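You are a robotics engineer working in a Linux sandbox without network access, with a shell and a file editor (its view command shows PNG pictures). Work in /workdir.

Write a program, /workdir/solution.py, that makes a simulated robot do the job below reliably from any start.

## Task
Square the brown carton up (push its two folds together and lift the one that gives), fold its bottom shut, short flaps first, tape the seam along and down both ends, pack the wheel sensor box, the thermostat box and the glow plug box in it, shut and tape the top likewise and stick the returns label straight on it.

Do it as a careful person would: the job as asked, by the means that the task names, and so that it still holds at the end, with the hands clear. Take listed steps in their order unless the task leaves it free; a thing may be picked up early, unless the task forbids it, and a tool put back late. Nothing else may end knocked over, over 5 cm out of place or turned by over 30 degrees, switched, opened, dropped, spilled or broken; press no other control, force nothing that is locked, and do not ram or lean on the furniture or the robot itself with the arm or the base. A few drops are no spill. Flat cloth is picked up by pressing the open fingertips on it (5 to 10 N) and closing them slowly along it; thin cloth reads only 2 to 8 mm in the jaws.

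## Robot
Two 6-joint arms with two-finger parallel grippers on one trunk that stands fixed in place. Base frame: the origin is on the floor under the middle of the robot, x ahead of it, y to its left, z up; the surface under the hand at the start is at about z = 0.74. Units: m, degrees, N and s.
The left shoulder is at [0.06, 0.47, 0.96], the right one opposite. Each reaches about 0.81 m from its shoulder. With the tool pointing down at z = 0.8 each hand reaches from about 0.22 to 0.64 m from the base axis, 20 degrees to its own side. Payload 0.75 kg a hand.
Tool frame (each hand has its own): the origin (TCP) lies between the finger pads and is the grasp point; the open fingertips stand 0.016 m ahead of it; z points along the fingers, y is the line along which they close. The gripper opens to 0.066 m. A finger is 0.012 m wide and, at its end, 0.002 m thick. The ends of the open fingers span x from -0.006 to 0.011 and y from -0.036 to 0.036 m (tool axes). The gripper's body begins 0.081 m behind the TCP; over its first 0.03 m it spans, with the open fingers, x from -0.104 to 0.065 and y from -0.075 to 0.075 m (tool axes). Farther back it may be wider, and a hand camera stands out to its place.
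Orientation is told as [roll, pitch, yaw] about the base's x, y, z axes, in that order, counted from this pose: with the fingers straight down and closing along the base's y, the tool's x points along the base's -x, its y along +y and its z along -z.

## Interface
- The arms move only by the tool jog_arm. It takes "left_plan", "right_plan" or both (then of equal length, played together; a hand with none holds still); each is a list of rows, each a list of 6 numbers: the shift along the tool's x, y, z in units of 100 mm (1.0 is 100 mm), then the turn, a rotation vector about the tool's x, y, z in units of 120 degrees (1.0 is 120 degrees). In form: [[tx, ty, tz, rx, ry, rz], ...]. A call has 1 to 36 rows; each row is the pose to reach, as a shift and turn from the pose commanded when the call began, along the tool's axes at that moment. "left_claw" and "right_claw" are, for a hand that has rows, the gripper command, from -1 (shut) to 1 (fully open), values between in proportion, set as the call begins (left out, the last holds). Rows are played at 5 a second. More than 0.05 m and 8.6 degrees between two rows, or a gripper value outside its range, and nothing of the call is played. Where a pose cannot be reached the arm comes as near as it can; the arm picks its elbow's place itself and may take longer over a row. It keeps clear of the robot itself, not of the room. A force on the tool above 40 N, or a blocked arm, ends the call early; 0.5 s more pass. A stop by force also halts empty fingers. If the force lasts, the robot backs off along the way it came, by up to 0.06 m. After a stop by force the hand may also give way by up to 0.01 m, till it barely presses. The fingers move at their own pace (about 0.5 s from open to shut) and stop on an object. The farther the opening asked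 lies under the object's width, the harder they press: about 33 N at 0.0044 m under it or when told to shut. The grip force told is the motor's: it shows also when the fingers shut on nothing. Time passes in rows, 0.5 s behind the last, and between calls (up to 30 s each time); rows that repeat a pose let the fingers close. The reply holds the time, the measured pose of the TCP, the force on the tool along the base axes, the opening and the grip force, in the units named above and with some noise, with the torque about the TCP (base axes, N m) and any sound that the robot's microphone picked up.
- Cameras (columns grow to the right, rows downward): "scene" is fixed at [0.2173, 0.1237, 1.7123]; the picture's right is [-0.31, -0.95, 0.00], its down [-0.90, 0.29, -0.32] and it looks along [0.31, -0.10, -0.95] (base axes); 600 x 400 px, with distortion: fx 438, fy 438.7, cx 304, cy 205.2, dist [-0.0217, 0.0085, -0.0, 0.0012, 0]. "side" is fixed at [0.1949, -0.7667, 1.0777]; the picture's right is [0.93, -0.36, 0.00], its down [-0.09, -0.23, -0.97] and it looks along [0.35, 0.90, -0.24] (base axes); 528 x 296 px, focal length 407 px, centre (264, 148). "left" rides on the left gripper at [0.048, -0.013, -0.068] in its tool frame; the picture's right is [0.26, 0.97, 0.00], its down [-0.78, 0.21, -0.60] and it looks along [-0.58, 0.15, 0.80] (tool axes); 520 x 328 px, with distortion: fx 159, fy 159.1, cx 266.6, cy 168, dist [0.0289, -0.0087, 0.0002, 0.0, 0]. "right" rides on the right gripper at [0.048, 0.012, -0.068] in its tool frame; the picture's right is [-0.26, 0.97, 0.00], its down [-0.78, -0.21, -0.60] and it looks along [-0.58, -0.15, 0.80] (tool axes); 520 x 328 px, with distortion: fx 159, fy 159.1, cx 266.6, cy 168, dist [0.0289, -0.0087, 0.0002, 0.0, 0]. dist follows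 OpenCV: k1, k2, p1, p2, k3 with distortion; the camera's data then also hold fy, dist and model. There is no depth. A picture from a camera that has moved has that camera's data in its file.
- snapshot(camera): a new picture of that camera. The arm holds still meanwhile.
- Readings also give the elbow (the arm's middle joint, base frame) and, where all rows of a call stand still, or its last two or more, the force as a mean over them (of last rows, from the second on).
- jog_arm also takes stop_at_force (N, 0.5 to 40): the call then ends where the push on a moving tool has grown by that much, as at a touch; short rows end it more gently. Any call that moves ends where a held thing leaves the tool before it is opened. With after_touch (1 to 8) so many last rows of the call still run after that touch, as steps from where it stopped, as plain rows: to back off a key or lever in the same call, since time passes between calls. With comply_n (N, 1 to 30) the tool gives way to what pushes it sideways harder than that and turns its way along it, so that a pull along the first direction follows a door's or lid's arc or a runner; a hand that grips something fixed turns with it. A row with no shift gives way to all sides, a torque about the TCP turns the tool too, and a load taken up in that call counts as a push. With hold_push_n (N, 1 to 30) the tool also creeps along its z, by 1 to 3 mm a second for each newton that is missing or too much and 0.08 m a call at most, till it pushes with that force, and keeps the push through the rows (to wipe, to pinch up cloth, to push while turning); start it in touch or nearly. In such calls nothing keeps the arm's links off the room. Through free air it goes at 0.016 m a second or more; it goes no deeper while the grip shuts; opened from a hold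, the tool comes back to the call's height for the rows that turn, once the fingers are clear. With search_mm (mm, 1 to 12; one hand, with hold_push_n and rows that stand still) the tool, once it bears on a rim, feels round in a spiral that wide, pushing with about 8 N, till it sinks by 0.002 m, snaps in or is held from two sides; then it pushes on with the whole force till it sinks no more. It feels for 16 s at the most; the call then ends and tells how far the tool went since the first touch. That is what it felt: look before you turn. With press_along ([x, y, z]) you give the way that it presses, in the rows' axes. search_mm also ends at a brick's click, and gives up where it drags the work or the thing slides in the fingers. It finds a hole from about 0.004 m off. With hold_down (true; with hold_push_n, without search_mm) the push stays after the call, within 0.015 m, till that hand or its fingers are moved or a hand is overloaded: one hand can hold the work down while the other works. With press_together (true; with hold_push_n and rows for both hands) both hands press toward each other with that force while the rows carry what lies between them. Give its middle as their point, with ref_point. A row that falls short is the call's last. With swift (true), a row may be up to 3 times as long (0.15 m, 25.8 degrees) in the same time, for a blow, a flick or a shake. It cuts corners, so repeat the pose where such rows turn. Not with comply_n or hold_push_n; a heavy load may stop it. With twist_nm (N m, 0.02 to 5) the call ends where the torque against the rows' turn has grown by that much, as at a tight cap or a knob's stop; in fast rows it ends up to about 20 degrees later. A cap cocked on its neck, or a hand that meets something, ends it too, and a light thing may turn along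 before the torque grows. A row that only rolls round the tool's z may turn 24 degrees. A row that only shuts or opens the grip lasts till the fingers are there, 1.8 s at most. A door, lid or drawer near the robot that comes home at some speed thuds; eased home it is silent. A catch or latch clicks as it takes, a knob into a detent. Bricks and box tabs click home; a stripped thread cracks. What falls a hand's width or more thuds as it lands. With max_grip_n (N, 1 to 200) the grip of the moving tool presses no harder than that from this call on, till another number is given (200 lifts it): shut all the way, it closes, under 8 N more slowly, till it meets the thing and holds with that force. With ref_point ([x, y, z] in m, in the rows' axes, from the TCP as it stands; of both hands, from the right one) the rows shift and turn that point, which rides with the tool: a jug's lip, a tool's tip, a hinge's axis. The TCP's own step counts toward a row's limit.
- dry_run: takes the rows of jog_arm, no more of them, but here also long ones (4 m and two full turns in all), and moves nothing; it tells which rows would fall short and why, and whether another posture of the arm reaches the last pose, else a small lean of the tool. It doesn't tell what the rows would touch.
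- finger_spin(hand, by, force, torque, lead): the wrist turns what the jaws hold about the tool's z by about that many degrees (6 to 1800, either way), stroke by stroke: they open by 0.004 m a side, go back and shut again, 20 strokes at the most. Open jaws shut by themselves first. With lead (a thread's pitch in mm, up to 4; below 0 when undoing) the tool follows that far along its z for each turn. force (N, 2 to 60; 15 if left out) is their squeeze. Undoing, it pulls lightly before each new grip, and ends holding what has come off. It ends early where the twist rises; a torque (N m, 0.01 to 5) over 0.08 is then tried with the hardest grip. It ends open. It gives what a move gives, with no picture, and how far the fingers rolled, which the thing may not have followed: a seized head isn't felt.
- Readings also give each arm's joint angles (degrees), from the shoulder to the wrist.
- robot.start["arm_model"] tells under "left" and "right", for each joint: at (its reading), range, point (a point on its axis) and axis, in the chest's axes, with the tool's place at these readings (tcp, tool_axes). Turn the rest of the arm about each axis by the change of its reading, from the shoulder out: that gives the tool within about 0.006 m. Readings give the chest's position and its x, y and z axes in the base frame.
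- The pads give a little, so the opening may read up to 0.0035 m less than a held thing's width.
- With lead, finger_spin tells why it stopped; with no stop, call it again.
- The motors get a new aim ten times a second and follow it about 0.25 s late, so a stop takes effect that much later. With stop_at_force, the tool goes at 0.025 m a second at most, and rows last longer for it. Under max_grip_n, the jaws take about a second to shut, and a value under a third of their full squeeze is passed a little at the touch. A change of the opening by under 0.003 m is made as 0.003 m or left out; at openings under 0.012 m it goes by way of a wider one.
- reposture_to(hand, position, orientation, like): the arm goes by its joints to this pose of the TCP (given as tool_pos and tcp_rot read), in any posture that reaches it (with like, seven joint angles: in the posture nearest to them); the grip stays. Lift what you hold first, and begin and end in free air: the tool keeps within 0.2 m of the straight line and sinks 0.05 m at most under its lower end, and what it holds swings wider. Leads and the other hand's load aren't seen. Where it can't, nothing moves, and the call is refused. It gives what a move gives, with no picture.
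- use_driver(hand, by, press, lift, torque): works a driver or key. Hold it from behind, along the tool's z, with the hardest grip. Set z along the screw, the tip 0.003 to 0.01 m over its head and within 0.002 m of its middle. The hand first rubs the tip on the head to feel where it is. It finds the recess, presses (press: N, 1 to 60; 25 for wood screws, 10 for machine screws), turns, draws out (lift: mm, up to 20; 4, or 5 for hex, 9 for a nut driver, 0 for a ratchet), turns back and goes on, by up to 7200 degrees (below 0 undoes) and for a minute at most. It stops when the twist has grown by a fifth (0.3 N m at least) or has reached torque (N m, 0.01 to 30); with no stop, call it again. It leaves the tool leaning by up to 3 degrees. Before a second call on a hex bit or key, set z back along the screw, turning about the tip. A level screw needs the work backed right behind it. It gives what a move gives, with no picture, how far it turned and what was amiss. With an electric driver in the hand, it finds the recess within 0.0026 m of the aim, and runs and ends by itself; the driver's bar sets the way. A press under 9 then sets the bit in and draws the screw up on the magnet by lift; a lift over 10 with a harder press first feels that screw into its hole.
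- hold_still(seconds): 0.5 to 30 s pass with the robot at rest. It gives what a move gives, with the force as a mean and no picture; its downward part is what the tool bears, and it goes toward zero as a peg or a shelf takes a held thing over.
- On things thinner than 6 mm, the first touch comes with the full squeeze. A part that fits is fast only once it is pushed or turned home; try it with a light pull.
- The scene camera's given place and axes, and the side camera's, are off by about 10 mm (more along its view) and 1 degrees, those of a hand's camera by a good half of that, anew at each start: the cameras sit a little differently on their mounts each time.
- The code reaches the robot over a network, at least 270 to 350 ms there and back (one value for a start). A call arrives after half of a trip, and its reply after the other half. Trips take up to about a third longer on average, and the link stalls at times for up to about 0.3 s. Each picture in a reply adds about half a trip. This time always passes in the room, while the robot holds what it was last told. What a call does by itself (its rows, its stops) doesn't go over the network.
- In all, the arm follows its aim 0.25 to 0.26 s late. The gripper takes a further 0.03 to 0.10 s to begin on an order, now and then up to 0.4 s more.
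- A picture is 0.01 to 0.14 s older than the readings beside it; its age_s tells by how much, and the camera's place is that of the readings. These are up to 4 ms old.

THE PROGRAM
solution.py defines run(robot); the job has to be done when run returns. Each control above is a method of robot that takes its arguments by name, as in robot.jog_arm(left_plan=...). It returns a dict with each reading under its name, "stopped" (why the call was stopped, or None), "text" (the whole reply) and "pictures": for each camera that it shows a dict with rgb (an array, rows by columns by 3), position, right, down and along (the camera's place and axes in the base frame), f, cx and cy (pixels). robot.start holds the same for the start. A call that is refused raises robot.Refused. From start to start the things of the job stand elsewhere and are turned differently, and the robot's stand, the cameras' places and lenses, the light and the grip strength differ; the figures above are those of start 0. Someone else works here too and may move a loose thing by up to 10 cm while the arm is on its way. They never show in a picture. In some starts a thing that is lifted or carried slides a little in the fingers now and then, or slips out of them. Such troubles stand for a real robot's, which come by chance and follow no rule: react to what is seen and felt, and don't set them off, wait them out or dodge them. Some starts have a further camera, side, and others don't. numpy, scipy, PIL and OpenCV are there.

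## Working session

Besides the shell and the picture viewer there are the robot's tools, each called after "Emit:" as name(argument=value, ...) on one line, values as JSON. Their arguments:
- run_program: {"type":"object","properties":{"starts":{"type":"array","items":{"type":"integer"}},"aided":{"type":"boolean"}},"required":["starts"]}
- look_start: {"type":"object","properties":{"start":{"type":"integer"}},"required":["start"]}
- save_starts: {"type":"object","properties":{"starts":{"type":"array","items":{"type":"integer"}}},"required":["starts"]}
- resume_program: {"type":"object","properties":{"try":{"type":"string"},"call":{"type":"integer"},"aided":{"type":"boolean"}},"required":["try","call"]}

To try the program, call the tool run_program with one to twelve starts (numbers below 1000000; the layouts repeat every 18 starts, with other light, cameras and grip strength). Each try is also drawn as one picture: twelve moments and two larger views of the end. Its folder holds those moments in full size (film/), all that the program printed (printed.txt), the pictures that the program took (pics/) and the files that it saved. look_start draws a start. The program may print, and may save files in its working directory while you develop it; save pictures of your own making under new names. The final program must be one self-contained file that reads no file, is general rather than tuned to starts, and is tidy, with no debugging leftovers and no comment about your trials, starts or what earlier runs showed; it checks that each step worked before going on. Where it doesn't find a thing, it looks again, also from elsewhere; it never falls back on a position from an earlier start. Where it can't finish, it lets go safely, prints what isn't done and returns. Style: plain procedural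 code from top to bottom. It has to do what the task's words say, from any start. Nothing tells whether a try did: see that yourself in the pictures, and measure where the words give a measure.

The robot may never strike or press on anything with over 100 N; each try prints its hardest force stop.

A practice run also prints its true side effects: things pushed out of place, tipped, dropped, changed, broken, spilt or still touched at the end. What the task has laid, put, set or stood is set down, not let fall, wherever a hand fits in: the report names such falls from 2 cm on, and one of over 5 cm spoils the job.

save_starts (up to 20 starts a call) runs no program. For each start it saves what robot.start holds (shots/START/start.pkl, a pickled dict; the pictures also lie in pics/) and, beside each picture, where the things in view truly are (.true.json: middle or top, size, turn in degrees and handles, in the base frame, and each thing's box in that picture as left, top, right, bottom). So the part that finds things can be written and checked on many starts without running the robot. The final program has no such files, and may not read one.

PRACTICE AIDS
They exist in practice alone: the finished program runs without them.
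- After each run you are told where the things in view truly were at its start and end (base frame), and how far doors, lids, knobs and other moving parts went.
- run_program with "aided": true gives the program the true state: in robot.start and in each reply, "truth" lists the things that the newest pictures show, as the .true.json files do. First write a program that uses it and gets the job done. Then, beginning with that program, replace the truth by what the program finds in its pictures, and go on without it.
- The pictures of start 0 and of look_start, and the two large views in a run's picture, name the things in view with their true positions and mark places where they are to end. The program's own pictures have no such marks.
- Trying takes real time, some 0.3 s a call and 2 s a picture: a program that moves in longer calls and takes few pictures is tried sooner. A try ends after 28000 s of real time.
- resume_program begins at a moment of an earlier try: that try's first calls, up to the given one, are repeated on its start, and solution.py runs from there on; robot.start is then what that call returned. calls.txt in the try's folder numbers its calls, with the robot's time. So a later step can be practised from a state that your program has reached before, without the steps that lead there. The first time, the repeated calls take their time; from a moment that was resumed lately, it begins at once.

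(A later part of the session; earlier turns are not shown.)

View /workdir/v/tc155.png

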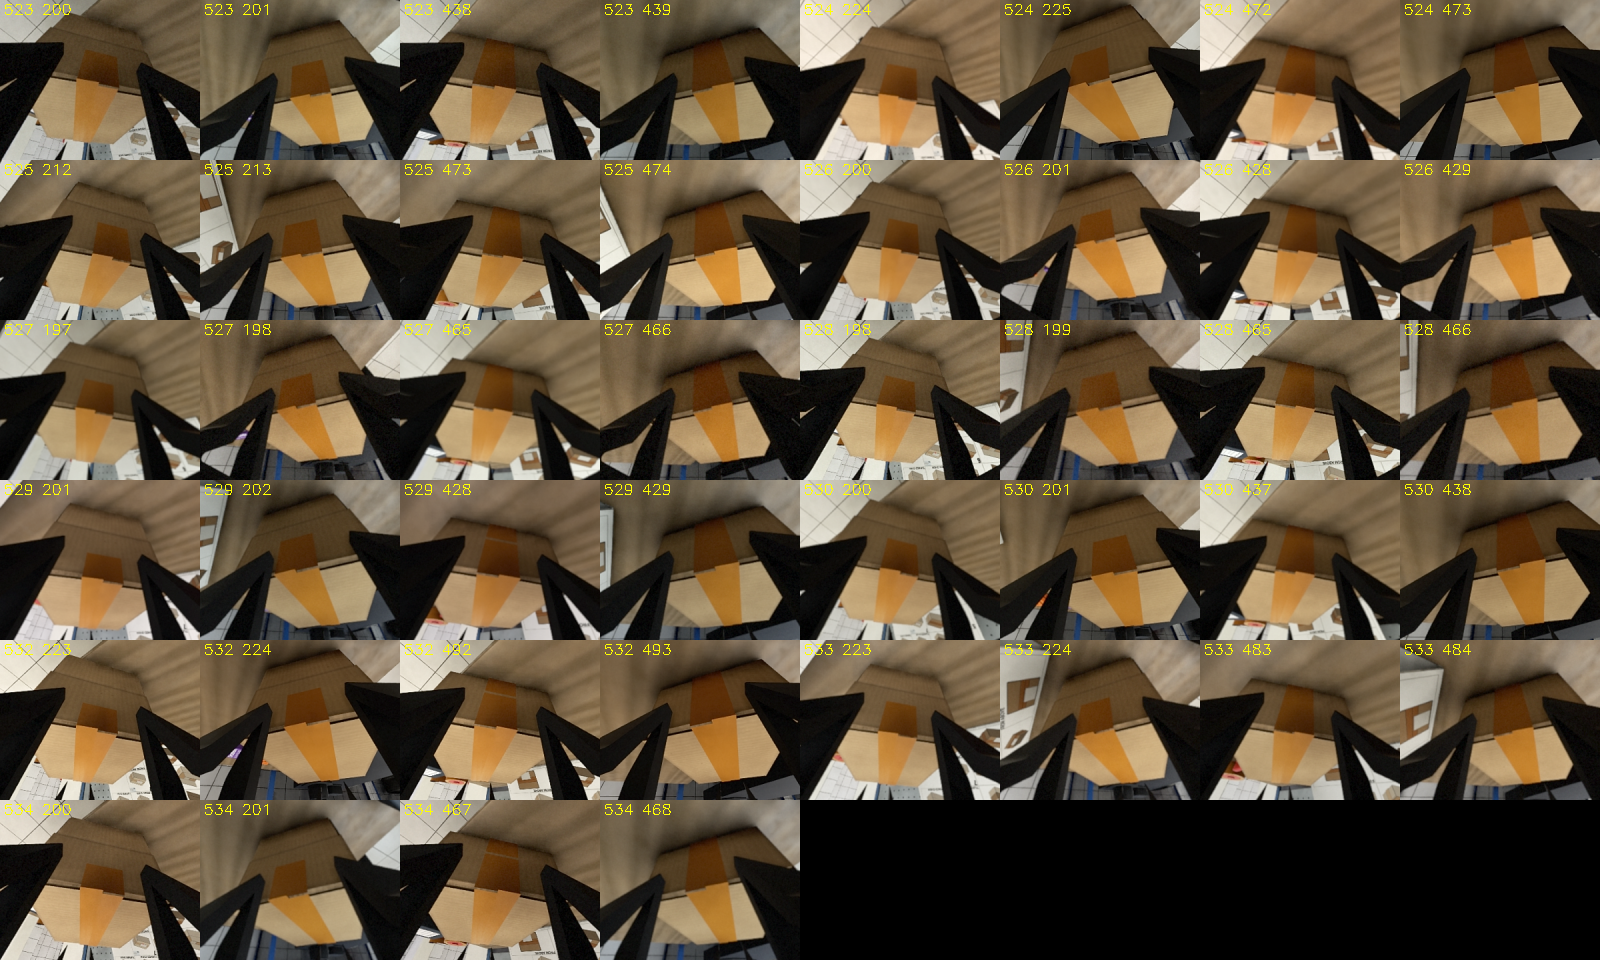

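View /workdir/v/a.png

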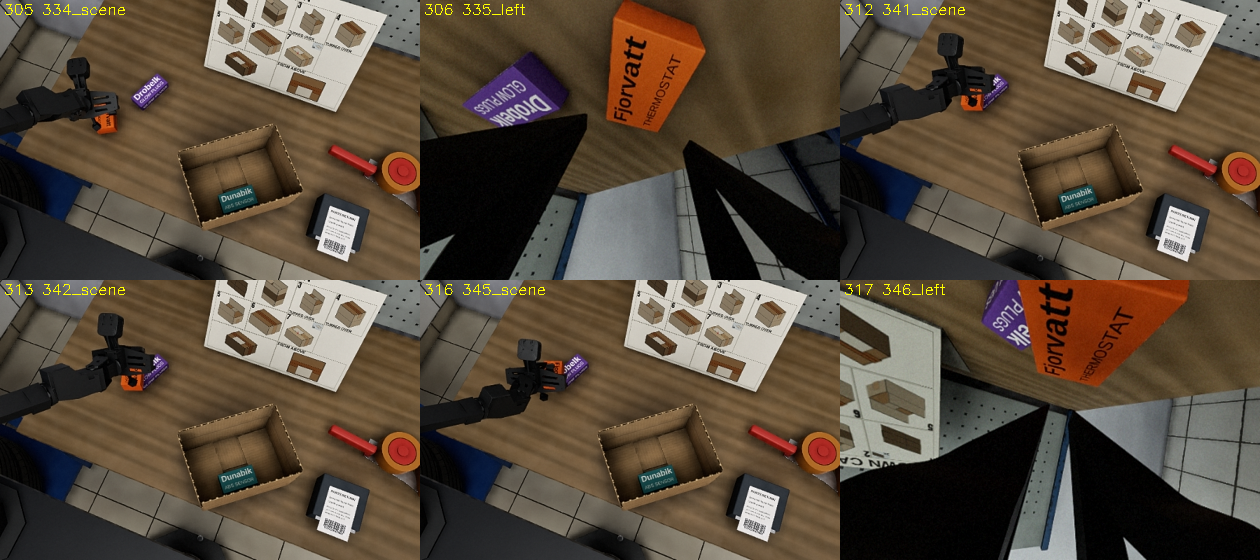

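```bash
cd /workdir && cat src/3_sight.py src/8_job.py
```

```text
# ---------------------------------------------------------------- seeing
# Things are found by laying the outlines of their blocks on the edges in the pictures.

# Lowest and highest hue, saturation and brightness, once a camera's colour cast is taken out.
COLOURS = {"brown": ((22, 0.28, 0.08), (48, 1, 2)), "orange": ((13, 0.64, 0.07), (40, 1, 2)),
           "red": ((-15, 0.2, 0.12), (11, 1, 2)), "teal": ((160, 0.3, 0.05), (205, 1, 2)),
           "purple": ((245, 0.25, 0.1), (290, 1, 2)), "white": ((-60, 0, 0.55), (300, 0.2, 2)),
           "slate": ((170, 0.05, 0), (260, 0.7, 0.45)),
           "dark": ((-60, 0, 0), (300, 1, 0.12)), "grey": ((-60, 0, 0), (300, 0.25, 0.55))}
BROWN = vec(1.25, 1, 0.66)
scene_fix = np.zeros(6)
tints = {camera: [BROWN] for camera in ("scene", *SIDE)}


def without_cast(view, rgb):
    """A picture with its colours scaled so that what the camera has seen of the bench has the usual brown."""
    spots = np.array(list(product(np.linspace(0.33, 0.62, 10), np.linspace(-0.5, 0.5, 33), [BENCH])))
    colours = sample(rgb * (1 - arms_in(view))[..., None], project(view, spots))
    tints[view.camera] += [colour / colour[1] for colour in colours if colour[1] > 0.15]
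    return rgb * np.float32(BROWN / np.median(tints[view.camera], axis=0))


def snapshot(camera, shrink=1):
    """A new picture with all that is needed to measure in it. Shrinking sharpens what is too near to be in focus."""
    picture = call("snapshot", camera=camera)["pictures"][camera]
    rgb = cv2.resize(np.float32(picture["rgb"]) / 255, None, fx=1 / shrink, fy=1 / shrink, interpolation=cv2.INTER_AREA)
    mount = vec(*picture["position"]), np.c_[picture["right"], picture["down"], picture["along"]]
    view = SimpleNamespace(
        camera=camera, mount=compose(inverse(read_pose(camera)), mount) if camera in SIDE else mount,
        focal=vec(picture["f"], picture.get("fy", picture["f"])) / shrink,
        centre=(vec(picture["cx"], picture["cy"]) + 0.5) / shrink - 0.5,
        lens=picture.get("dist", [0] * 4)[:4], joints={hand: read_joints(hand) for hand in SIDE}, shape=rgb.shape[:2])
    rgb = without_cast(view, cv2.GaussianBlur(rgb, (0, 0), 0.6))
    hsv = cv2.cvtColor(rgb, cv2.COLOR_RGB2HSV)
    hsv[..., 0] = (hsv[..., 0] + 60) % 360 - 60
    view.lab = cv2.cvtColor(rgb.clip(0, 1), cv2.COLOR_RGB2LAB) * np.float32([1, 1.5, 1.5])
    view.shows = {name: np.float32(cv2.inRange(hsv, *limits) > 0) for name, limits in COLOURS.items()}
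    for lettered in ("teal", "purple"):
        solid = cv2.morphologyEx(view.shows[lettered], cv2.MORPH_OPEN, np.ones((3, 3)))
        view.shows[lettered] = np.maximum(view.shows[lettered], cv2.morphologyEx(solid, cv2.MORPH_CLOSE, np.ones((13, 13))))
    arms = arms_in(view) * np.maximum(view.shows["dark"], view.shows["grey"])
    view.free = 1 - cv2.dilate(cv2.erode(arms, np.ones((3, 3))), np.ones((1 + 8 // shrink,) * 2), borderValue=1)
    return view


def eye(view):
    """The pose of the camera that took a view."""
    if view.camera not in SIDE:
        return compose(view.mount, (scene_fix[:3] / 1000, spin(scene_fix[3:])))
    fix = arm[view.camera].fix
    return compose(tool(view.camera, view.joints[view.camera] + fix[:6]),
                   (view.mount[0] + fix[6:9] / 1000, spin(fix[9:]) @ view.mount[1]))


def project(view, points):
    position, axes = eye(view)
    local = (points - position) @ axes
    x, y = np.moveaxis(local[..., :2] / np.maximum(local[..., 2:], 1e-3), -1, 0)
    (k1, k2, p1, p2), r2 = view.lens, np.minimum(x * x + y * y, 4.5)
    gain = 1 + r2 * (k1 + r2 * k2) + 2 * np.clip(p1 * y + p2 * x, -0.1, 0.1)
    return np.stack([x * gain + p2 * r2, y * gain + p1 * r2], axis=-1) * view.focal + view.centre


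def sample(image, pixels):
    """An image's values at a list or a table of pixels; 0 outside it."""
    values = np.zeros(pixels.shape[:-1] + image.shape[2:], np.float32)
    if len(pixels):
        values.flat = cv2.remap(image, np.float32(pixels).reshape(len(pixels), -1, 2), None, cv2.INTER_LINEAR)
    return values


def arms_in(view):
    """A mask of where the arms may show."""
    position, axes = eye(view)
    rows, columns = view.shape
    grid = (np.dstack(np.meshgrid(np.arange(2, columns, 4), np.arange(2, rows, 4))) - view.centre) / view.focal
    rays = unit(np.dstack([grid, np.ones(grid.shape[:2])])) @ axes.T
    mask = np.zeros(grid.shape[:2], np.float32)
    for hand, q in view.joints.items():
        middles, radii = balls(hand, (q + arm[hand].fix[:6])[None])
        away = middles[0] - position
        along = np.maximum(rays @ away.T, 0)
        spans = norm(away, axis=1)
        mask[(spans**2 - along**2 < np.minimum(radii + 0.015, spans * 0.7)**2 * (spans > radii)).any(axis=2)] = 1
    return cv2.resize(mask, (columns, rows), interpolation=cv2.INTER_NEAREST)


@cache
def edge_spots(half, sides, spacing):
    """Spots along the edges of a block: place, direction and the two faces that meet there."""
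    angles = np.arange(sides) * 360 / sides
    faces = spin(Z, angles) @ X / half
    corners = spin(Z, angles - 180 / sides) @ X * half / cos(180 / sides)
    spots = []
    for k in range(sides):
        up = Z * half[2]
        edges = [(corners[k - 1] + s * up, corners[k] + s * up, s * Z / half[2]) for s in (1, -1)]
        for a, b, face in edges + [(corners[k] - up, corners[k] + up, faces[k])]:
            count = round(norm(b - a) / spacing)
            spots += [(a + (b - a) * (i + 0.5) / count, unit(b - a), faces[k - 1], face) for i in range(count)]
    return np.array(spots)


def ray_enters(position, rays, block):
    """At what multiple of their length some rays enter a block; infinite where they miss it."""
    start, steps = (position - block.middle) @ block.axes, rays @ block.axes + 1e-12
    enter = ((-np.sign(steps) * block.half - start) / steps).max(axis=1)
    leave = ((np.sign(steps) * block.half - start) / steps).min(axis=1)
    return np.where((enter < leave) & (leave > 0), enter, np.inf)


def outline(view, name):
    """The spots where the outline of a thing should show, with the way out of it in the picture."""
    position, parts, found = eye(view)[0], blocks(name, view.joints), []
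    for index, block in enumerate(parts):
        spots = edge_spots(tuple(block.half), block.sides, 0.008 if norm(position - block.middle) > 0.1 else 0.002)
        facing = spots[:, 2:] @ ((position - block.middle) @ block.axes) > 1
        spots = spots[(facing[:, 0] != facing[:, 1]) & bool(block.colour)]
        found.append((np.full(len(spots), index), spots[:, 0] / block.half, *(spots.swapaxes(0, 1)[:2] @ block.axes.T)))
    part, local, out, along = map(np.concatenate, zip(*found))
    points = np.array([block.middle for block in parts])[part] + out
    rays = points - position
    aside = unit(np.cross(rays, along))
    aside *= np.sign((aside * out).sum(axis=1, keepdims=True)) * norm(rays, axis=1, keepdims=True) / view.focal[0]
    keep = rays @ eye(view)[1][:, 2] > 0.02
    for index, block in enumerate(parts):
        parallel = np.array([abs(other.axes[:, 2] @ block.axes[:, 2]) > 0.95 for other in parts])[part]
        behind = (ray_enters(position, rays + aside, block) - 1) * norm(rays, axis=1)
        keep &= (part == index) | (behind > 0.05 * parallel * (name == "carton"))
    for block in blocks_around(name, view.joints):
        keep &= ray_enters(position, rays, block) > 0.995
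    pixels = project(view, points)
    normals = unit((project(view, points + along * 1e-4) - pixels)[:, ::-1] * [1, -1] + 1e-12)
    normals *= np.sign((normals * (project(view, points + aside) - pixels)).sum(axis=1, keepdims=True))
    return SimpleNamespace(part=part[keep], local=local[keep], points=points[keep], pixels=pixels[keep],
                           normals=normals[keep], colours=np.array([block.colour for block in parts])[part[keep]])


def contrast(view, pixels, normals, colour):
    """How sharply a patch of a colour ends at some pixels, going along the normals."""
    across, along = (norm(sample(view.lab, pixels + step) - sample(view.lab, pixels - step), axis=-1)
                     for step in (normals * 0.7, normals[..., ::-1] * [0.7, -0.7]))
    inside, outside = (sample(view.shows[colour], pixels + normals * reach) for reach in (-1.5, 2))
    return np.maximum(across - along, 0) * inside * (1 - 0.9 * outside * (colour != "brown")) * sample(view.free, pixels)


def belief(strength):
    return strength**2 / (strength**2 + 6)


def match(view, name, window):
    """The outline's spots that the arms leave free, each with the edge found within some pixels of it."""
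    spots = outline(view, name)
    free = sample(view.free, spots.pixels) > 0.5
    spots = SimpleNamespace(**{key: values[free] for key, values in vars(spots).items()})
    offsets = np.arange(-window, window + 0.1, 0.25 if window < 5 else 1)
    pixels = spots.pixels[:, None] + spots.normals[:, None] * offsets[:, None]
    strength = np.zeros(pixels.shape[:2])
    for colour in set(spots.colours):
        own = spots.colours == colour
        strength[own] = contrast(view, pixels[own], spots.normals[own, None], colour)
    merit = belief(strength) * (strength >= maximum_filter(strength, (1, 7))) * np.exp(-(offsets / window)**2 / 2)
    spots.edges, spots.belief = pixels[np.arange(len(pixels)), merit.argmax(axis=1)], merit.max(axis=1)
    return spots


def agreement(views, name):
    """The share of a thing's outline that lies on edges. Card in deep shade counts for little, and so does a mere glimpse."""
    found, sought = 0, 6
    for view in views:
        spots = match(view, name, 2)
        weights = np.where((spots.colours == "brown") & (sample(view.lab, spots.pixels)[:, 0] < 12), 0.15, 1)
        found, sought = found + weights @ spots.belief, sought + weights.sum()
    return found / sought


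def fit(views, names, unknowns, windows):
    """Adjust unknowns, pairs of an array and how far off it may be, till the outlines lie on the edges."""
    slots = [(values, i, spreads[i]) for values, spreads in unknowns for i in np.flatnonzero(spreads)]
    gone = np.zeros(len(slots))

    def misses():
        parts = [Block(*map(np.array, zip(*blocks(name, views[0].joints)))) for name in names]
        found = []
        for view, matches in zip(views, marks):
            points = [block.middle[m.part] + np.einsum("nij,nj->ni", block.axes[m.part], m.local * block.half[m.part])
                      for block, m in zip(parts, matches)]
            found.append(project(view, np.concatenate(points)))
        return ((np.concatenate(found) - edges) * normals).sum(axis=1)

    for window in windows:
        marks = [[match(view, name, window) for name in names] for view in views]
        edges, normals, beliefs = map(np.concatenate, zip(*[(m.edges, m.normals, m.belief) for row in marks for m in row]))
        now, slopes, step = misses(), [], np.zeros(len(slots))
        for values, i, spread in slots:
            values[i] += spread / 100
            slopes.append((misses() - now) * 100)
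            values[i] -= spread / 100
        slopes = np.array(slopes)
        for _ in range(12):
            weighted = slopes * 0.3 * beliefs / (1 + ((now + step @ slopes) / (window / 3))**2) / (window / 2)**2
            step = -np.linalg.solve(weighted @ slopes.T + np.eye(len(slots)), weighted @ now + gone)
        gone += step
        for (values, i, spread), part in zip(slots, step):
            values[i] += spread * part


def search(view, name, reach):
    """The three states, within a reach in x, y and yaw, in which a thing's outline best suits a view."""
    state = things[name].state
    guess = state.copy()
    size = max(norm(block.middle) + norm(block.half) for block in things[name].shape(state))
    xs, ys, yaws = (np.linspace(-limit, limit, 1 + 2 * int(limit / step + 0.5))
                    for limit, step in zip(reach, (0.007, 0.007, min(0.5 / size, 10))))
    shifts = np.stack(np.meshgrid(xs, ys, 0, indexing="ij"), axis=-1)[:, :, 0]
    grid = np.dstack(np.meshgrid(np.arange(view.shape[1]), np.arange(view.shape[0])))

    @cache
    def edge_map(colour, sector):
        edges = belief(contrast(view, grid, vec(cos(sector * 20), sin(sector * 20)), colour)) + 0.3 * (1 - view.free)
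        return cv2.GaussianBlur(maximum_filter(cv2.blur(np.float32(edges), (2, 2)), 3), (0, 0), 1) - np.float32(0.3)

    scores = np.zeros((len(yaws), len(xs), len(ys)))
    for score, yaw in zip(scores, yaws):
        state[YAW] = guess[YAW] + yaw
        spots, first = outline(view, name), blocks(name)[0]
        likely = sample(cv2.blur(view.shows[first.colour], (15, 15)) + 1 - view.free, project(view, first.middle + shifts)) > 0.1
        chosen = slice(None, None, 1 + len(spots.points) // 120)
        for point, normal, colour in zip(spots.points[chosen], spots.normals[chosen], spots.colours[chosen]):
            values = sample(edge_map(colour, round(heading(normal) / 20) % 18), project(view, point + shifts[likely]))
            score[likely] += values / len(spots.points[chosen])
    state[:] = guess
    peaks = np.argsort(-scores * (scores >= maximum_filter(scores, 5)), axis=None)[:3]
    return [guess + np.r_[shifts[i, j], 0, 0, yaws[k], 0 * guess[6:]] for k, i, j in zip(*np.unravel_index(peaks, scores.shape))]
# ---------------------------------------------------------------- the job

def turned_states(*pitches):
    state = things["carton"].state
    return [on_bench("carton", [*state[:PITCH], pitch, *state[YAW:]]) for pitch in pitches]


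def stand_bottom_up():
    seek("carton", turned_states(90, 180))
    stand_up(180)


def turn_over():
    seek("carton", turned_states(180, 270, 360))
    if things["carton"].state[PITCH] == 180:
        lay_down()
    stand_up(360)


def clear_away():
    for hand in SIDE:
        rest(hand)


TRIES = 7
STEPS = [("finding the things", survey),
         ("squaring the carton", square_up),
         ("standing it bottom up", stand_bottom_up),
         ("folding the bottom's short flaps", fold_short_flaps),
         ("shutting and taping the bottom", seal),
         ("turning the carton over", turn_over),
         *[(f"packing the {name}", partial(pack, name)) for name in BOXES],
         ("centring the boxes", centre_boxes),
         ("folding the top's short flaps", fold_short_flaps),
         ("shutting and taping the top", seal),
         ("sticking the label on", stick_label),
         ("taking the hands clear", clear_away)]


def back_off():
    """After trouble, note what the hands have lost, take the empty ones away and put the gun back."""
    call("hold_still", seconds=2)
    for name, held in things.items():
        if held.holder and name != "label" and opening(held.holder) < 0.01:
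            unhold(name)
            held.state[2:YAW] = AREAS[name][0][2:YAW]
    for hand in SIDE:
        if not len(arm[hand].held):
            withdraw(hand)
    if "gun" in things and things["gun"].holder:
        put_gun_back()


def put_back(name):
    """Set a held box or the label down where it was taken."""
    hand = things[name].holder
    pose = compose(things[name].home, inverse(pose_of(things[name].state)))
    ways = [[shifted(pose, vec(-nearer, 0, height)) for height in (0.06, 0)] for nearer in (0, 0.02, 0.04)]
    way = roomiest(hand, ways, None, ["feeder"])
    begin_way(hand, way, None, ["feeder"])
    move({hand: way}, step=0.008)
    unhold(name)
    set_jaws([hand], opening(hand) + 0.016)
    move({hand: way[0]}, free=True)


def attempt(title, action):
    """Do something, and tell whether it worked."""
    try:
        action()
    except (Trouble, link.robot.Refused) as trouble:
        print(f"Trouble while {title}: {trouble}.")
        return False
    return True


def work_through(steps):
    for index, (title, step) in enumerate(steps):
        for job.failures in range(TRIES):
            if attempt(title, step):
                break
            if not attempt("backing off", back_off):
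                attempt("backing off", back_off)
        else:
            for name in [name for name in things if things[name].holder]:
                attempt(f"putting the {name} back", put_gun_back if name == "gun" else partial(put_back, name))
            attempt("taking the hands clear", clear_away)
            print("Not done:", ", ".join(title for title, _ in steps[index:]))
            return
    print("The carton is packed, taped and labelled.")


def run(robot):
    link.robot = robot
    link.now.update(robot.start)
    for hand in SIDE:
        settle(hand)
    work_through(STEPS)
```

```bash
cd /workdir && cat src/2_arm.py
```

```text
# ---------------------------------------------------------------- the arms

LINKS = np.array([[0, 0, 0], [0.05955, 0, 0.3], [0, 0, 0.3], [0, 0, 0], [0, 0, 0], [0, 0, 0.1997]])
ROWS = 36
LOW = vec(-175, -104, 2, -175, -105, -175)
HIGH = vec(175, 70, 160, 175, 126, 175)
LEVERS = vec(1.5, 1.5, 1.2, 0.8, 1, 0.8)
# Balls (x, y, z, radius) in tool axes that cover the hand's body and one shut finger.
BODY = np.array([[-0.08, 0, -0.112, 0.033], [-0.045, 0, -0.12, 0.028], [0.048, 0, -0.08, 0.026],
                 [0, 0.033, -0.108, 0.03], [0, -0.033, -0.108, 0.03], [0, 0, -0.148, 0.042],
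                 [0, 0, -0.197, 0.036]])
FINGER = np.array([[0, 0.002, 0.01, 0.005], [0.003, 0.005, -0.01, 0.009],
                   [0.008, 0.01, -0.035, 0.015], [0.008, 0.019, -0.066, 0.025]])

arm = {hand: SimpleNamespace(
    q=None,                  # the joint readings that the last move was meant to give
    aim=None,                # the joint angles of the commanded pose
    lag=np.zeros(6),         # on which side of its friction each joint rests, -1 to 1
    fix=np.zeros(12),        # offsets of the joints, and shift (mm) and turn of the camera
    weight=0.0,              # of what is held, N
    held=np.zeros((0, 4)),   # balls that cover what is held, the first at its middle
) for hand in SIDE}
link = SimpleNamespace(robot=None, now={}, heard="")
TRUNK = Block(vec(0, 0, 0.5), vec(0.178, 0.7, 0.338))
FIXTURES = {"bench": Block(vec(0.7, 0, BENCH - 0.1), vec(0.53, 1, 0.1)),
            "rack": Block(vec(0, 0.9, 1), vec(0.5, 0.3, 1))}


def call(control, **arguments):
    reply = getattr(link.robot, control)(**arguments)
    link.now.update(reply)
    link.heard += "".join(line for line in reply["text"].splitlines() if line.startswith("heard"))
    return reply


def shoulder(hand):
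    return vec(0.06, 0.47 * SIDE[hand], 0.96)


def chain(hand, q):
    """The joints' points and the TCP, the joints' axes, and the tool's axes, for one or many postures."""
    roll = -SIDE[hand] * Z
    points, axes, frame = [shoulder(hand) + 0 * q[..., :3]], [], np.eye(3)
    for i, axis in enumerate((roll, Y, Y, roll, Y, roll)):
        frame = frame @ spin(axis, q[..., i])
        axes.append(frame @ axis)
        points.append(points[-1] + frame @ LINKS[i])
    return points, axes, frame


def tool(hand, q):
    points, _, frame = chain(hand, q)
    return points[-1], frame


def postures(hand, pose):
    """The two postures that give a tool pose, or none."""
    wrist = pose[0] - pose[1] @ LINKS[5] - shoulder(hand)
    span, upper, fore = norm(wrist), norm(LINKS[1]), norm(LINKS[2])
    if span >= upper + fore:
        return []
    crook = np.degrees(np.arctan2(LINKS[1, 0], LINKS[1, 2]))
    elbow = np.degrees(np.arccos((span**2 - upper**2 - fore**2) / (2 * upper * fore))) + crook
    lean = np.degrees(np.arccos(wrist[2] / span)
                      - np.arccos((span**2 + upper**2 - fore**2) / (2 * upper * span))) - crook
    m = (spin(Z, heading(wrist)) @ spin(Y, lean + elbow)).T @ pose[1]
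    a, b, c = heading(m[:, 2]), np.degrees(np.arccos(min(m[2, 2], 1))), heading(m[2] * [-1, 1, 0])
    s = -SIDE[hand]
    return [vec(s * heading(wrist), lean, elbow, s * wrap(a + k), b * cos(k), s * wrap(c + k)) for k in (0, 180)]


def posture_near(hand, pose, q):
    found = [q + wrap(other - q) for other in postures(hand, pose)]
    if not found:
        raise Trouble(f"a pose is out of the {hand} hand's reach")
    return min(found, key=lambda other: abs(other - q).sum())


def read_pose(hand):
    angles = link.now[hand + "_tcp_rot"]
    return vec(*link.now[hand + "_tool_pos"]), Rotation.from_euler("xyz", angles, degrees=True).as_matrix() @ DOWN


def read_joints(hand):
    """The joint readings, refined by the finer reading of the tool's pose."""
    coarse = np.delete(link.now[hand + "_joint angles"], 2)
    return posture_near(hand, read_pose(hand), coarse) if postures(hand, read_pose(hand)) else coarse


def opening(hand):
    return link.now[hand + "_opening"]


def actual(hand):
    """Where the tool is."""
    return tool(hand, read_joints(hand) + arm[hand].fix[:6])


def meant_joints(hand):
    return arm[hand].q + arm[hand].fix[:6]


def meant(hand, shift=0):
    """Where the tool was last sent, or a pose shifted from there."""
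    position, axes = tool(hand, meant_joints(hand))
    return position + shift, axes


def gravity(hand, q):
    """The torque that the weights of an arm and its load put on each joint."""
    points, axes, frame = chain(hand, q)
    weights = [(1, 7.8, (points[1] + points[2]) / 2), (2, 7.8, (points[2] + points[3]) / 2),
               (4, 9.8, points[4] + frame[:, 2] * 0.08)]
    weights += [(5, arm[hand].weight, points[6] + frame @ ball[:3]) for ball in arm[hand].held[:1]]
    return vec(*[sum(weight * np.cross(axes[j], middle - points[j])[2]
                     for last, weight, middle in weights if j <= last) for j in range(6)])


def aim_for(hand, q, lag):
    """The joint angles to aim at so that the soft joints, with their sag and friction, come to read q."""
    torque = gravity(hand, q)
    sag = torque * vec(0, 0.18, 0.08, 0.5, 0.35, 0.5)
    friction = vec(0.19, 0.54, 0.14, 0.2, 0.25, 0.2) + abs(torque) * vec(0, 0.075, 0.075, 0.1, 0.15, 0)
    return q + sag + lag * friction


def settle(hand):
    """Take the readings of a hand that hangs free as the start of its next move."""
    arm[hand].q = read_joints(hand)
    arm[hand].aim = aim_for(hand, arm[hand].q, arm[hand].lag)


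def rows_between(hand, aim, end):
    """How many rows a step takes. A heavily loaded shoulder stalls unless it lifts slowly."""
    a, b = tool(hand, aim), tool(hand, end)
    fastest = np.interp(abs(gravity(hand, aim)[1]), (10.5, 11.7, 12.5), (9, 2, 0.35))
    return 1 + int(max(norm(b[0] - a[0]) / 0.047, norm(turn_between(a[1], b[1])) / 8.2,
                       abs(aim - end).max() / 12, (aim - end)[1] / fastest))


def follow(paths, **options):
    """Play lists of postures, one for each hand, as rows."""
    rows = {hand: [(arm[hand].q, arm[hand].lag, arm[hand].aim)] for hand in paths}
    for step in zip(*paths.values()):
        ends = {}
        for hand, q in zip(paths, step):
            q = q - arm[hand].fix[:6]
            before, lag, aim = rows[hand][-1]
            lag = np.clip(lag + (q - before) / 0.08, -1, 1)
            ends[hand] = q, lag, aim, aim_for(hand, q, lag)
        parts = max(rows_between(hand, *ends[hand][2:]) for hand in paths)
        for hand, (q, lag, aim, end) in ends.items():
            rows[hand] += [(q, lag, between) for between in np.linspace(aim, end, parts + 1)[1:]]
    for first in range(1, max(map(len, rows.values())), ROWS):
        for hand in paths:
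            origin, frame = tool(hand, arm[hand].aim)
            poses = [tool(hand, aim) for _, _, aim in rows[hand][first:first + ROWS]]
            options[hand + "_plan"] = [np.r_[(position - origin) @ frame * 10, turn_between(frame, axes) / 120].tolist()
                                       for position, axes in poses]
        reply = call("jog_arm", **options)
        if reply["stopped"] or "out of reach" in reply["text"]:
            for hand in paths:
                arm[hand].lag = -np.tanh(gravity(hand, read_joints(hand)))
                settle(hand)
            reason = reply["stopped"] or "a move fell short"
            raise (Bump if "force" in reason or "blocked" in reason else Trouble)(reason)
        for hand in paths:
            arm[hand].q, arm[hand].lag, arm[hand].aim = rows[hand][first:first + ROWS][-1]


def swing(hand, path):
    """Follow postures with one arm. Rows cannot take the wrist through straight, so there it goes by its joints."""
    path = [q for q in path[:-1] if abs(q - arm[hand].fix[:6])[4] > 4] + [path[-1]]
    for side, part in groupby(path, key=lambda q: q[4] > arm[hand].fix[4]):
        part = list(part)
        if side != (arm[hand].q[4] > 0):
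            q = part[0] - arm[hand].fix[:6]
            aim = aim_for(hand, q, arm[hand].lag)
            position, axes = tool(hand, aim)
            call("reposture_to", hand=hand, position=position.tolist(), like=np.insert(q, 2, 0).tolist(),
                 orientation=Rotation.from_matrix(axes @ DOWN).as_euler("xyz", degrees=True).tolist())
            arm[hand].q, arm[hand].aim = q, aim
        follow({hand: part})


def claw(width):
    return float(np.clip(width / 0.033 - 1, -1, 1))


def move(ways, step=0.02, turn=6, pause=0, free=False, jaws=None, **options):
    """Take one hand or both along straight lines through a pose or a list of poses.

    With free, the hands are known to end in free air. jaws is the opening to set.
    """
    paths = {hand: [meant_joints(hand)] for hand in ways}
    for stage in zip(*[way if isinstance(way, list) else [way] for way in ways.values()]):
        legs = {hand: (tool(hand, paths[hand][-1]), pose) for hand, pose in zip(ways, stage)}
        count = 1 + int(max(max(norm(b[0] - a[0]) / step, norm(turn_between(a[1], b[1])) / turn)
                            for a, b in legs.values()))
        for (hand, (a, b)), k in product(legs.items(), range(count)):
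            paths[hand].append(posture_near(hand, blend(a, b, (k + 1) / count), paths[hand][-1]))
    if jaws is not None:
        options.update({hand + "_claw": claw(jaws) for hand in ways})
    follow({hand: path[1:] + path[-1:] * pause for hand, path in paths.items()}, **options)
    if free:
        for hand in ways:
            settle(hand)


def balls(hand, q, jaws=None):
    """Middles and radii of balls that cover the forearm, the hand and its load, for many postures."""
    finger = FINGER + vec(0, (opening(hand) if jaws is None else jaws) / 2, 0, 0)
    local = np.vstack([BODY, finger, finger * [1, -1, 1, 1], arm[hand].held])
    points, _, frames = chain(hand, q)
    forearm = np.stack([points[3] + (points[2] - points[3]) * k / 6 for k in range(1, 7)], axis=1)
    middles = points[6][:, None] + np.einsum("nij,kj->nki", frames, local[:, :3])
    return np.concatenate([middles, forearm], axis=1), np.r_[local[:, 3], [0.032] * 6]


def place(name, joints=None):
    """The pose of a thing; of a held one, with its arm at these joint readings or else where it was sent."""
    pose, hand = pose_of(things[name].state), things[name].holder
    if hand is None:
        return pose
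    return compose(tool(hand, (joints[hand] if joints else arm[hand].q) + arm[hand].fix[:6]), pose)


def blocks(name, joints=None):
    """The blocks of a thing or fixture in the base frame."""
    if name in FIXTURES:
        return [FIXTURES[name]]
    position, axes = place(name, joints)
    return [block._replace(middle=position + axes @ block.middle, axes=axes @ block.axes)
            for block in things[name].shape(things[name].state)]


def blocks_around(name, joints=None):
    return [block for other in things if other != name for block in blocks(other, joints)]


def distance(points, block):
    beyond = abs((points - block.middle) @ block.axes) - block.half
    return norm(np.maximum(beyond, 0), axis=-1) + np.minimum(beyond.max(axis=-1), 0)


def gaps(hand, q, jaws=None, ignore=()):
    """For many postures, the gap to each block around and to the robot, which judges its trunk by the readings."""
    middles, radii = balls(hand, q, jaws)
    around = [*FIXTURES, *[name for name in things if not things[name].holder]]
    found = [distance(middles, block) for name in around if name not in ignore for block in blocks(name)]
    found.append(distance(balls(hand, q - arm[hand].fix[:6], jaws)[0], TRUNK))
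    found.append(norm(middles - shoulder(hand) + Z * 0.04, axis=2) - 0.11)
    for other in SIDE:
        if other != hand and other not in ignore:
            theirs, sizes = balls(other, meant_joints(other)[None])
            found.append((norm(middles[:, :, None] - theirs, axis=3) - sizes).min(axis=2) - 0.012)
    return (np.array(found) - radii).min(axis=2).T


def postures_along(hand, poses, start):
    path = [start]
    for pose in poses:
        path.append(posture_near(hand, pose, path[-1]))
    return np.array(path[1:])


def best_posture(hand, poses, jaws=None, ignore=()):
    """The posture from which a hand best gets through some poses, and the room it has (below 0: none)."""
    dense = poses[:1] + [blend(a, b, k / 3) for a, b in zip(poses, poses[1:]) for k in (1, 2, 3)]
    found = [(None, -np.inf)]
    if all(postures(hand, pose) for pose in dense):
        for start in sorted(postures(hand, poses[0]), key=lambda q: norm(q - arm[hand].q)):
            path = postures_along(hand, dense, start)
            read = path - arm[hand].fix[:6]
            spare = min((read - LOW).min() - 4, (HIGH - read).min() - 4, read[:, 2].min() - 22,
                        (read[:, 4] * np.sign(start[4])).min() - 5, (path[:, 4] * np.sign(start[4])).min() - 5)
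            if spare > 0:
                found.append((start, min(0.012, spare / 400, gaps(hand, path, jaws, ignore).min())))
    return max(found, key=lambda pair: pair[1])


def room(hand, poses, jaws=None, touching=("carton",)):
    """How much room a hand has along some poses, apart from what it is meant to touch."""
    return best_posture(hand, poses, jaws, ("bench", *touching, *SIDE))[1]


def roomiest(hand, ways, jaws=None, touching=("carton",)):
    """The first of some ways that leaves a hand enough room, or else the best of them."""
    return max(ways, key=lambda way: min(room(hand, way, jaws, touching), 0.008))


def between_postures(a, b, step):
    """Postures from a to b. Where the wrist passes through straight, it alone moves."""
    stops = [a, b]
    if a[4] * b[4] < 0:
        straight = a + (b - a) * a[4] / (a[4] - b[4])
        stops[1:1] = [straight + np.eye(6)[4] * np.clip(end[4], -8, 8) for end in (a, b)]
    return np.vstack([np.linspace(a, b, 2 + int(norm((b - a) * LEVERS) / step))[1:]
                      for a, b in zip(stops, stops[1:])])


def route(hand, start, end):
    """Postures through which an arm gets from start to end clear of everything: two trees grow till they meet."""
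    least = np.minimum(0.02, gaps(hand, np.array([start, end])).min(axis=0) - 0.002)

    def clear(a, b):
        return (gaps(hand, between_postures(a, b, 2.5)) > least).all()

    def nearest(tree, q):
        return min(tree, key=lambda branch: norm((branch[-1] - q) * LEVERS))

    def cut_corners(path):
        path = np.vstack([path[0], *[np.linspace(a, b, 6)[1:] for a, b in zip(path, path[1:])]])
        kept = [0]
        while kept[-1] < len(path) - 1:
            ahead = (k for k in range(len(path) - 1, kept[-1], -1) if clear(path[kept[-1]], path[k]))
            kept.append(next((k for k in ahead if abs(path[k][4]) > 12 or k == len(path) - 1), kept[-1] // 5 * 5 + 5))
        return path[kept]

    if clear(start, end):
        return [start, end]
    dice, trees, found = np.random.default_rng(int(link.now["time_s"])), ([[start]], [[end]]), []
    for count in range(2400):
        own, other = trees[count % 2], trees[1 - count % 2]
        aim = start + dice.uniform(-0.3, 1.3, 1).clip(0, 1) * (end - start)
        aim += dice.normal([0, -8, -3, 0, 0, 0], 12) * dice.uniform(1, 1.5 + count / 300)
        branch = nearest(own, aim)
        via = branch[-1] + (aim - branch[-1]) * min(1, dice.choice((8, 20, 60)) / norm(aim - branch[-1]))
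        via = via.clip(LOW + [8, 8, 23, 8, 8, 8], HIGH - 6)
        if max(via[4] * np.sign([start[4], end[4]])) > 12 and clear(branch[-1], via):
            own.append(branch + [via])
            if clear(via, nearest(other, via)[-1]):
                found.append(cut_corners(cut_corners(nearest(trees[1], via) + nearest(trees[0], via)[::-1])[::-1]))
        if len(found) > 8 - count / 50 and found:
            return min(found, key=lambda path: norm(np.diff(path, axis=0) * LEVERS, axis=1).sum())
    raise Trouble(f"the {hand} arm finds no clear way")


def withdraw(hand):
    """Take a hand that is close to something straight away from it."""
    position, axes = meant(hand)
    now = gaps(hand, meant_joints(hand)[None])[0]
    if now.min() > 0.015:
        return
    found = []
    for direction in (Z, -axes[:, 2], Z - axes[:, 2], *(spin(Z, np.arange(0, 360, 45)) @ vec(1, 0, 0.5))):
        way = [(position + unit(direction) * far, axes) for far in (0.005, 0.01, 0.02, 0.035, 0.05)]
        if postures(hand, way[-1]):
            path = postures_along(hand, way, meant_joints(hand))
            after = gaps(hand, path)
            worse = np.minimum(after - np.minimum(now, 0.005), 0).min()
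            found.append((((path > LOW + 3) & (path < HIGH - 3)).all(), after[-1].min() + 5 * worse, way[-1]))
    move({hand: max(found, key=lambda option: option[:2])[2]}, step=0.008, free=True)


def travel(hand, end):
    """Bring an arm through free air to a posture, more slowly with a load."""
    if abs(meant_joints(hand) - end).max() > 10:
        withdraw(hand)
    stops = route(hand, meant_joints(hand), end)
    swing(hand, np.vstack([between_postures(a, b, 45 / (5 + arm[hand].weight)) for a, b in zip(stops, stops[1:])]))
    settle(hand)
    if abs(meant_joints(hand) - end).max() > 45:
        raise Trouble(f"the {hand} arm took another posture")


def set_jaws(hands, width, pause=3, **options):
    """Move the jaws alone, a second time if the jolt of their touch ends the call."""
    try:
        move({hand: meant(hand) for hand in hands}, jaws=width, pause=pause, **options)
    except Bump:
        move({hand: meant(hand) for hand in hands}, jaws=width, pause=pause, **options)


def grip(hands, force, least, most):
    """Shut the jaws, and open them again unless they stop on something of the expected width."""
    before = min(map(opening, hands))
    with suppress(Trouble):
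        set_jaws(hands, 0, pause=9, max_grip_n=force)
        if all(least <= opening(hand) <= most for hand in hands):
            return
    set_jaws(hands, before)
    raise Trouble("the jaws get no proper grip")


def begin_way(hand, poses, jaws=None, touching=("carton",)):
    """Bring a hand to the first of some poses, in a posture that serves for them all."""
    end, space = best_posture(hand, poses, jaws, ("bench", *touching, *SIDE))
    if space < -0.004:
        raise Trouble(f"the {hand} hand has no room or reach for its work")
    if jaws is not None and abs(jaws - opening(hand)) > 0.003:
        withdraw(hand)
        set_jaws([hand], jaws, pause=2, max_grip_n=200)
    travel(hand, end)


def rest(hand):
    """Park a hand beside its shoulder, out of the scene camera's view of the bench."""
    pose = vec(0.24, 0.47 * SIDE[hand], 1.0), pointing(0, 85)
    if not alike(meant(hand), pose):
        begin_way(hand, [pose])


def hold(hand, name, weight):
    """Note that a thing now rides with a hand."""
    state = things[name].state
    things[name].home, things[name].holder, arm[hand].weight = things[name].home or pose_of(state), hand, weight
    set_pose(state, compose(inverse(actual(hand)), pose_of(state)))
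    position, axes = pose_of(state)
    cover = []
    for block in things[name].shape(state):
        radius, longest = np.median(block.half), block.half.argmax()
        ends = np.linspace(-1, 1, 1 + 2 * int(block.half.max() / radius / 1.3)) * (block.half.max() - 0.8 * radius)
        cover += [np.r_[position + axes @ (block.middle + block.axes[:, longest] * end), radius * 1.1]
                  for end in sorted(ends * (len(ends) > 1), key=abs)]
    arm[hand].held = np.array(cover)


def unhold(name):
    """Note that a thing no longer rides with its hand."""
    hand = things[name].holder
    set_pose(things[name].state, place(name))
    things[name].holder, arm[hand].weight, arm[hand].held = None, 0.0, np.zeros((0, 4))
```

```bash
cd /workdir; echo; grep -l "held thing left" runs/*/printed.txt | while read f; do echo "$f: $(grep -h 'held thing left' $f | cut -c1-75 | tr '\n' '|')"; done | grep -i "pack" | sed 's/Trouble while packing the//g; s/printed.txt//' | cut -c1-160
```

```text
runs/096_start209/: [296]  wheel sensor box: stopped in row 4 (left ha|[385]  glow plug box: stopped in row 4 (left hand)|
runs/096_start212/: [283]  wheel sensor box: stopped in row 4 (left ha|[355]  glow plug box: stopped in row 4 (left hand)|
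runs/099_start264/: [283]  wheel sensor box: stopped in row 1 (left ha|[298]  wheel sensor box: stopped in row 9 (left ha|
runs/099_start267/: [297]  wheel sensor box: stopped in row 4 (left ha|
runs/109_start264/: [321]  wheel sensor box: stopped in row 4 (left ha|
runs/112_start264/: [325]  wheel sensor box: stopped in row 4 (left ha|
runs/113_start261/: [293]  thermostat box: stopped in row 4 (left hand|
runs/113_start270/: [296]  thermostat box: stopped in row 4 (left hand|
runs/118_start286/: [344]  glow plug box: stopped in row 5 (left hand)|
runs/118_start288/: [276]  wheel sensor box: stopped in row 4 (left ha|
runs/119_start300/:  glow plug box: stopped in row 4 (left hand): the |
runs/119_start305/:  thermostat box: stopped in row 4 (left hand): the|
runs/126_start314/: [273]  wheel sensor box: stopped in row 4 (left ha|
runs/126_start318/: [308]  thermostat box: stopped in row 4 (left hand|[367]  glow plug box: stopped in row 4 (left hand)|
runs/127_start405/:  thermostat box: stopped in row 1 (left hand): the|
runs/127_start408/:  thermostat box: stopped in row 4 (left hand): the|
runs/130_start325/: [274]  wheel sensor box: stopped in row 4 (left ha|
runs/130_start400/: [338]  glow plug box: stopped in row 10 (left hand|
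runs/140_start514/:  thermostat box: stopped in row 4 (left hand): the|
runs/141_start602/: [327]  glow plug box: stopped in row 4 (left hand)|
runs/154_start294/: [274]  wheel sensor box: stopped in row 4 (left ha|
runs/154_start609/: [320]  thermostat box: stopped in row 4 (left hand|
runs/155_start523/:  wheel sensor box: stopped in row 4 (left hand): t|
runs/155_start531/:  thermostat box: stopped in row 6 (left hand): the|
```

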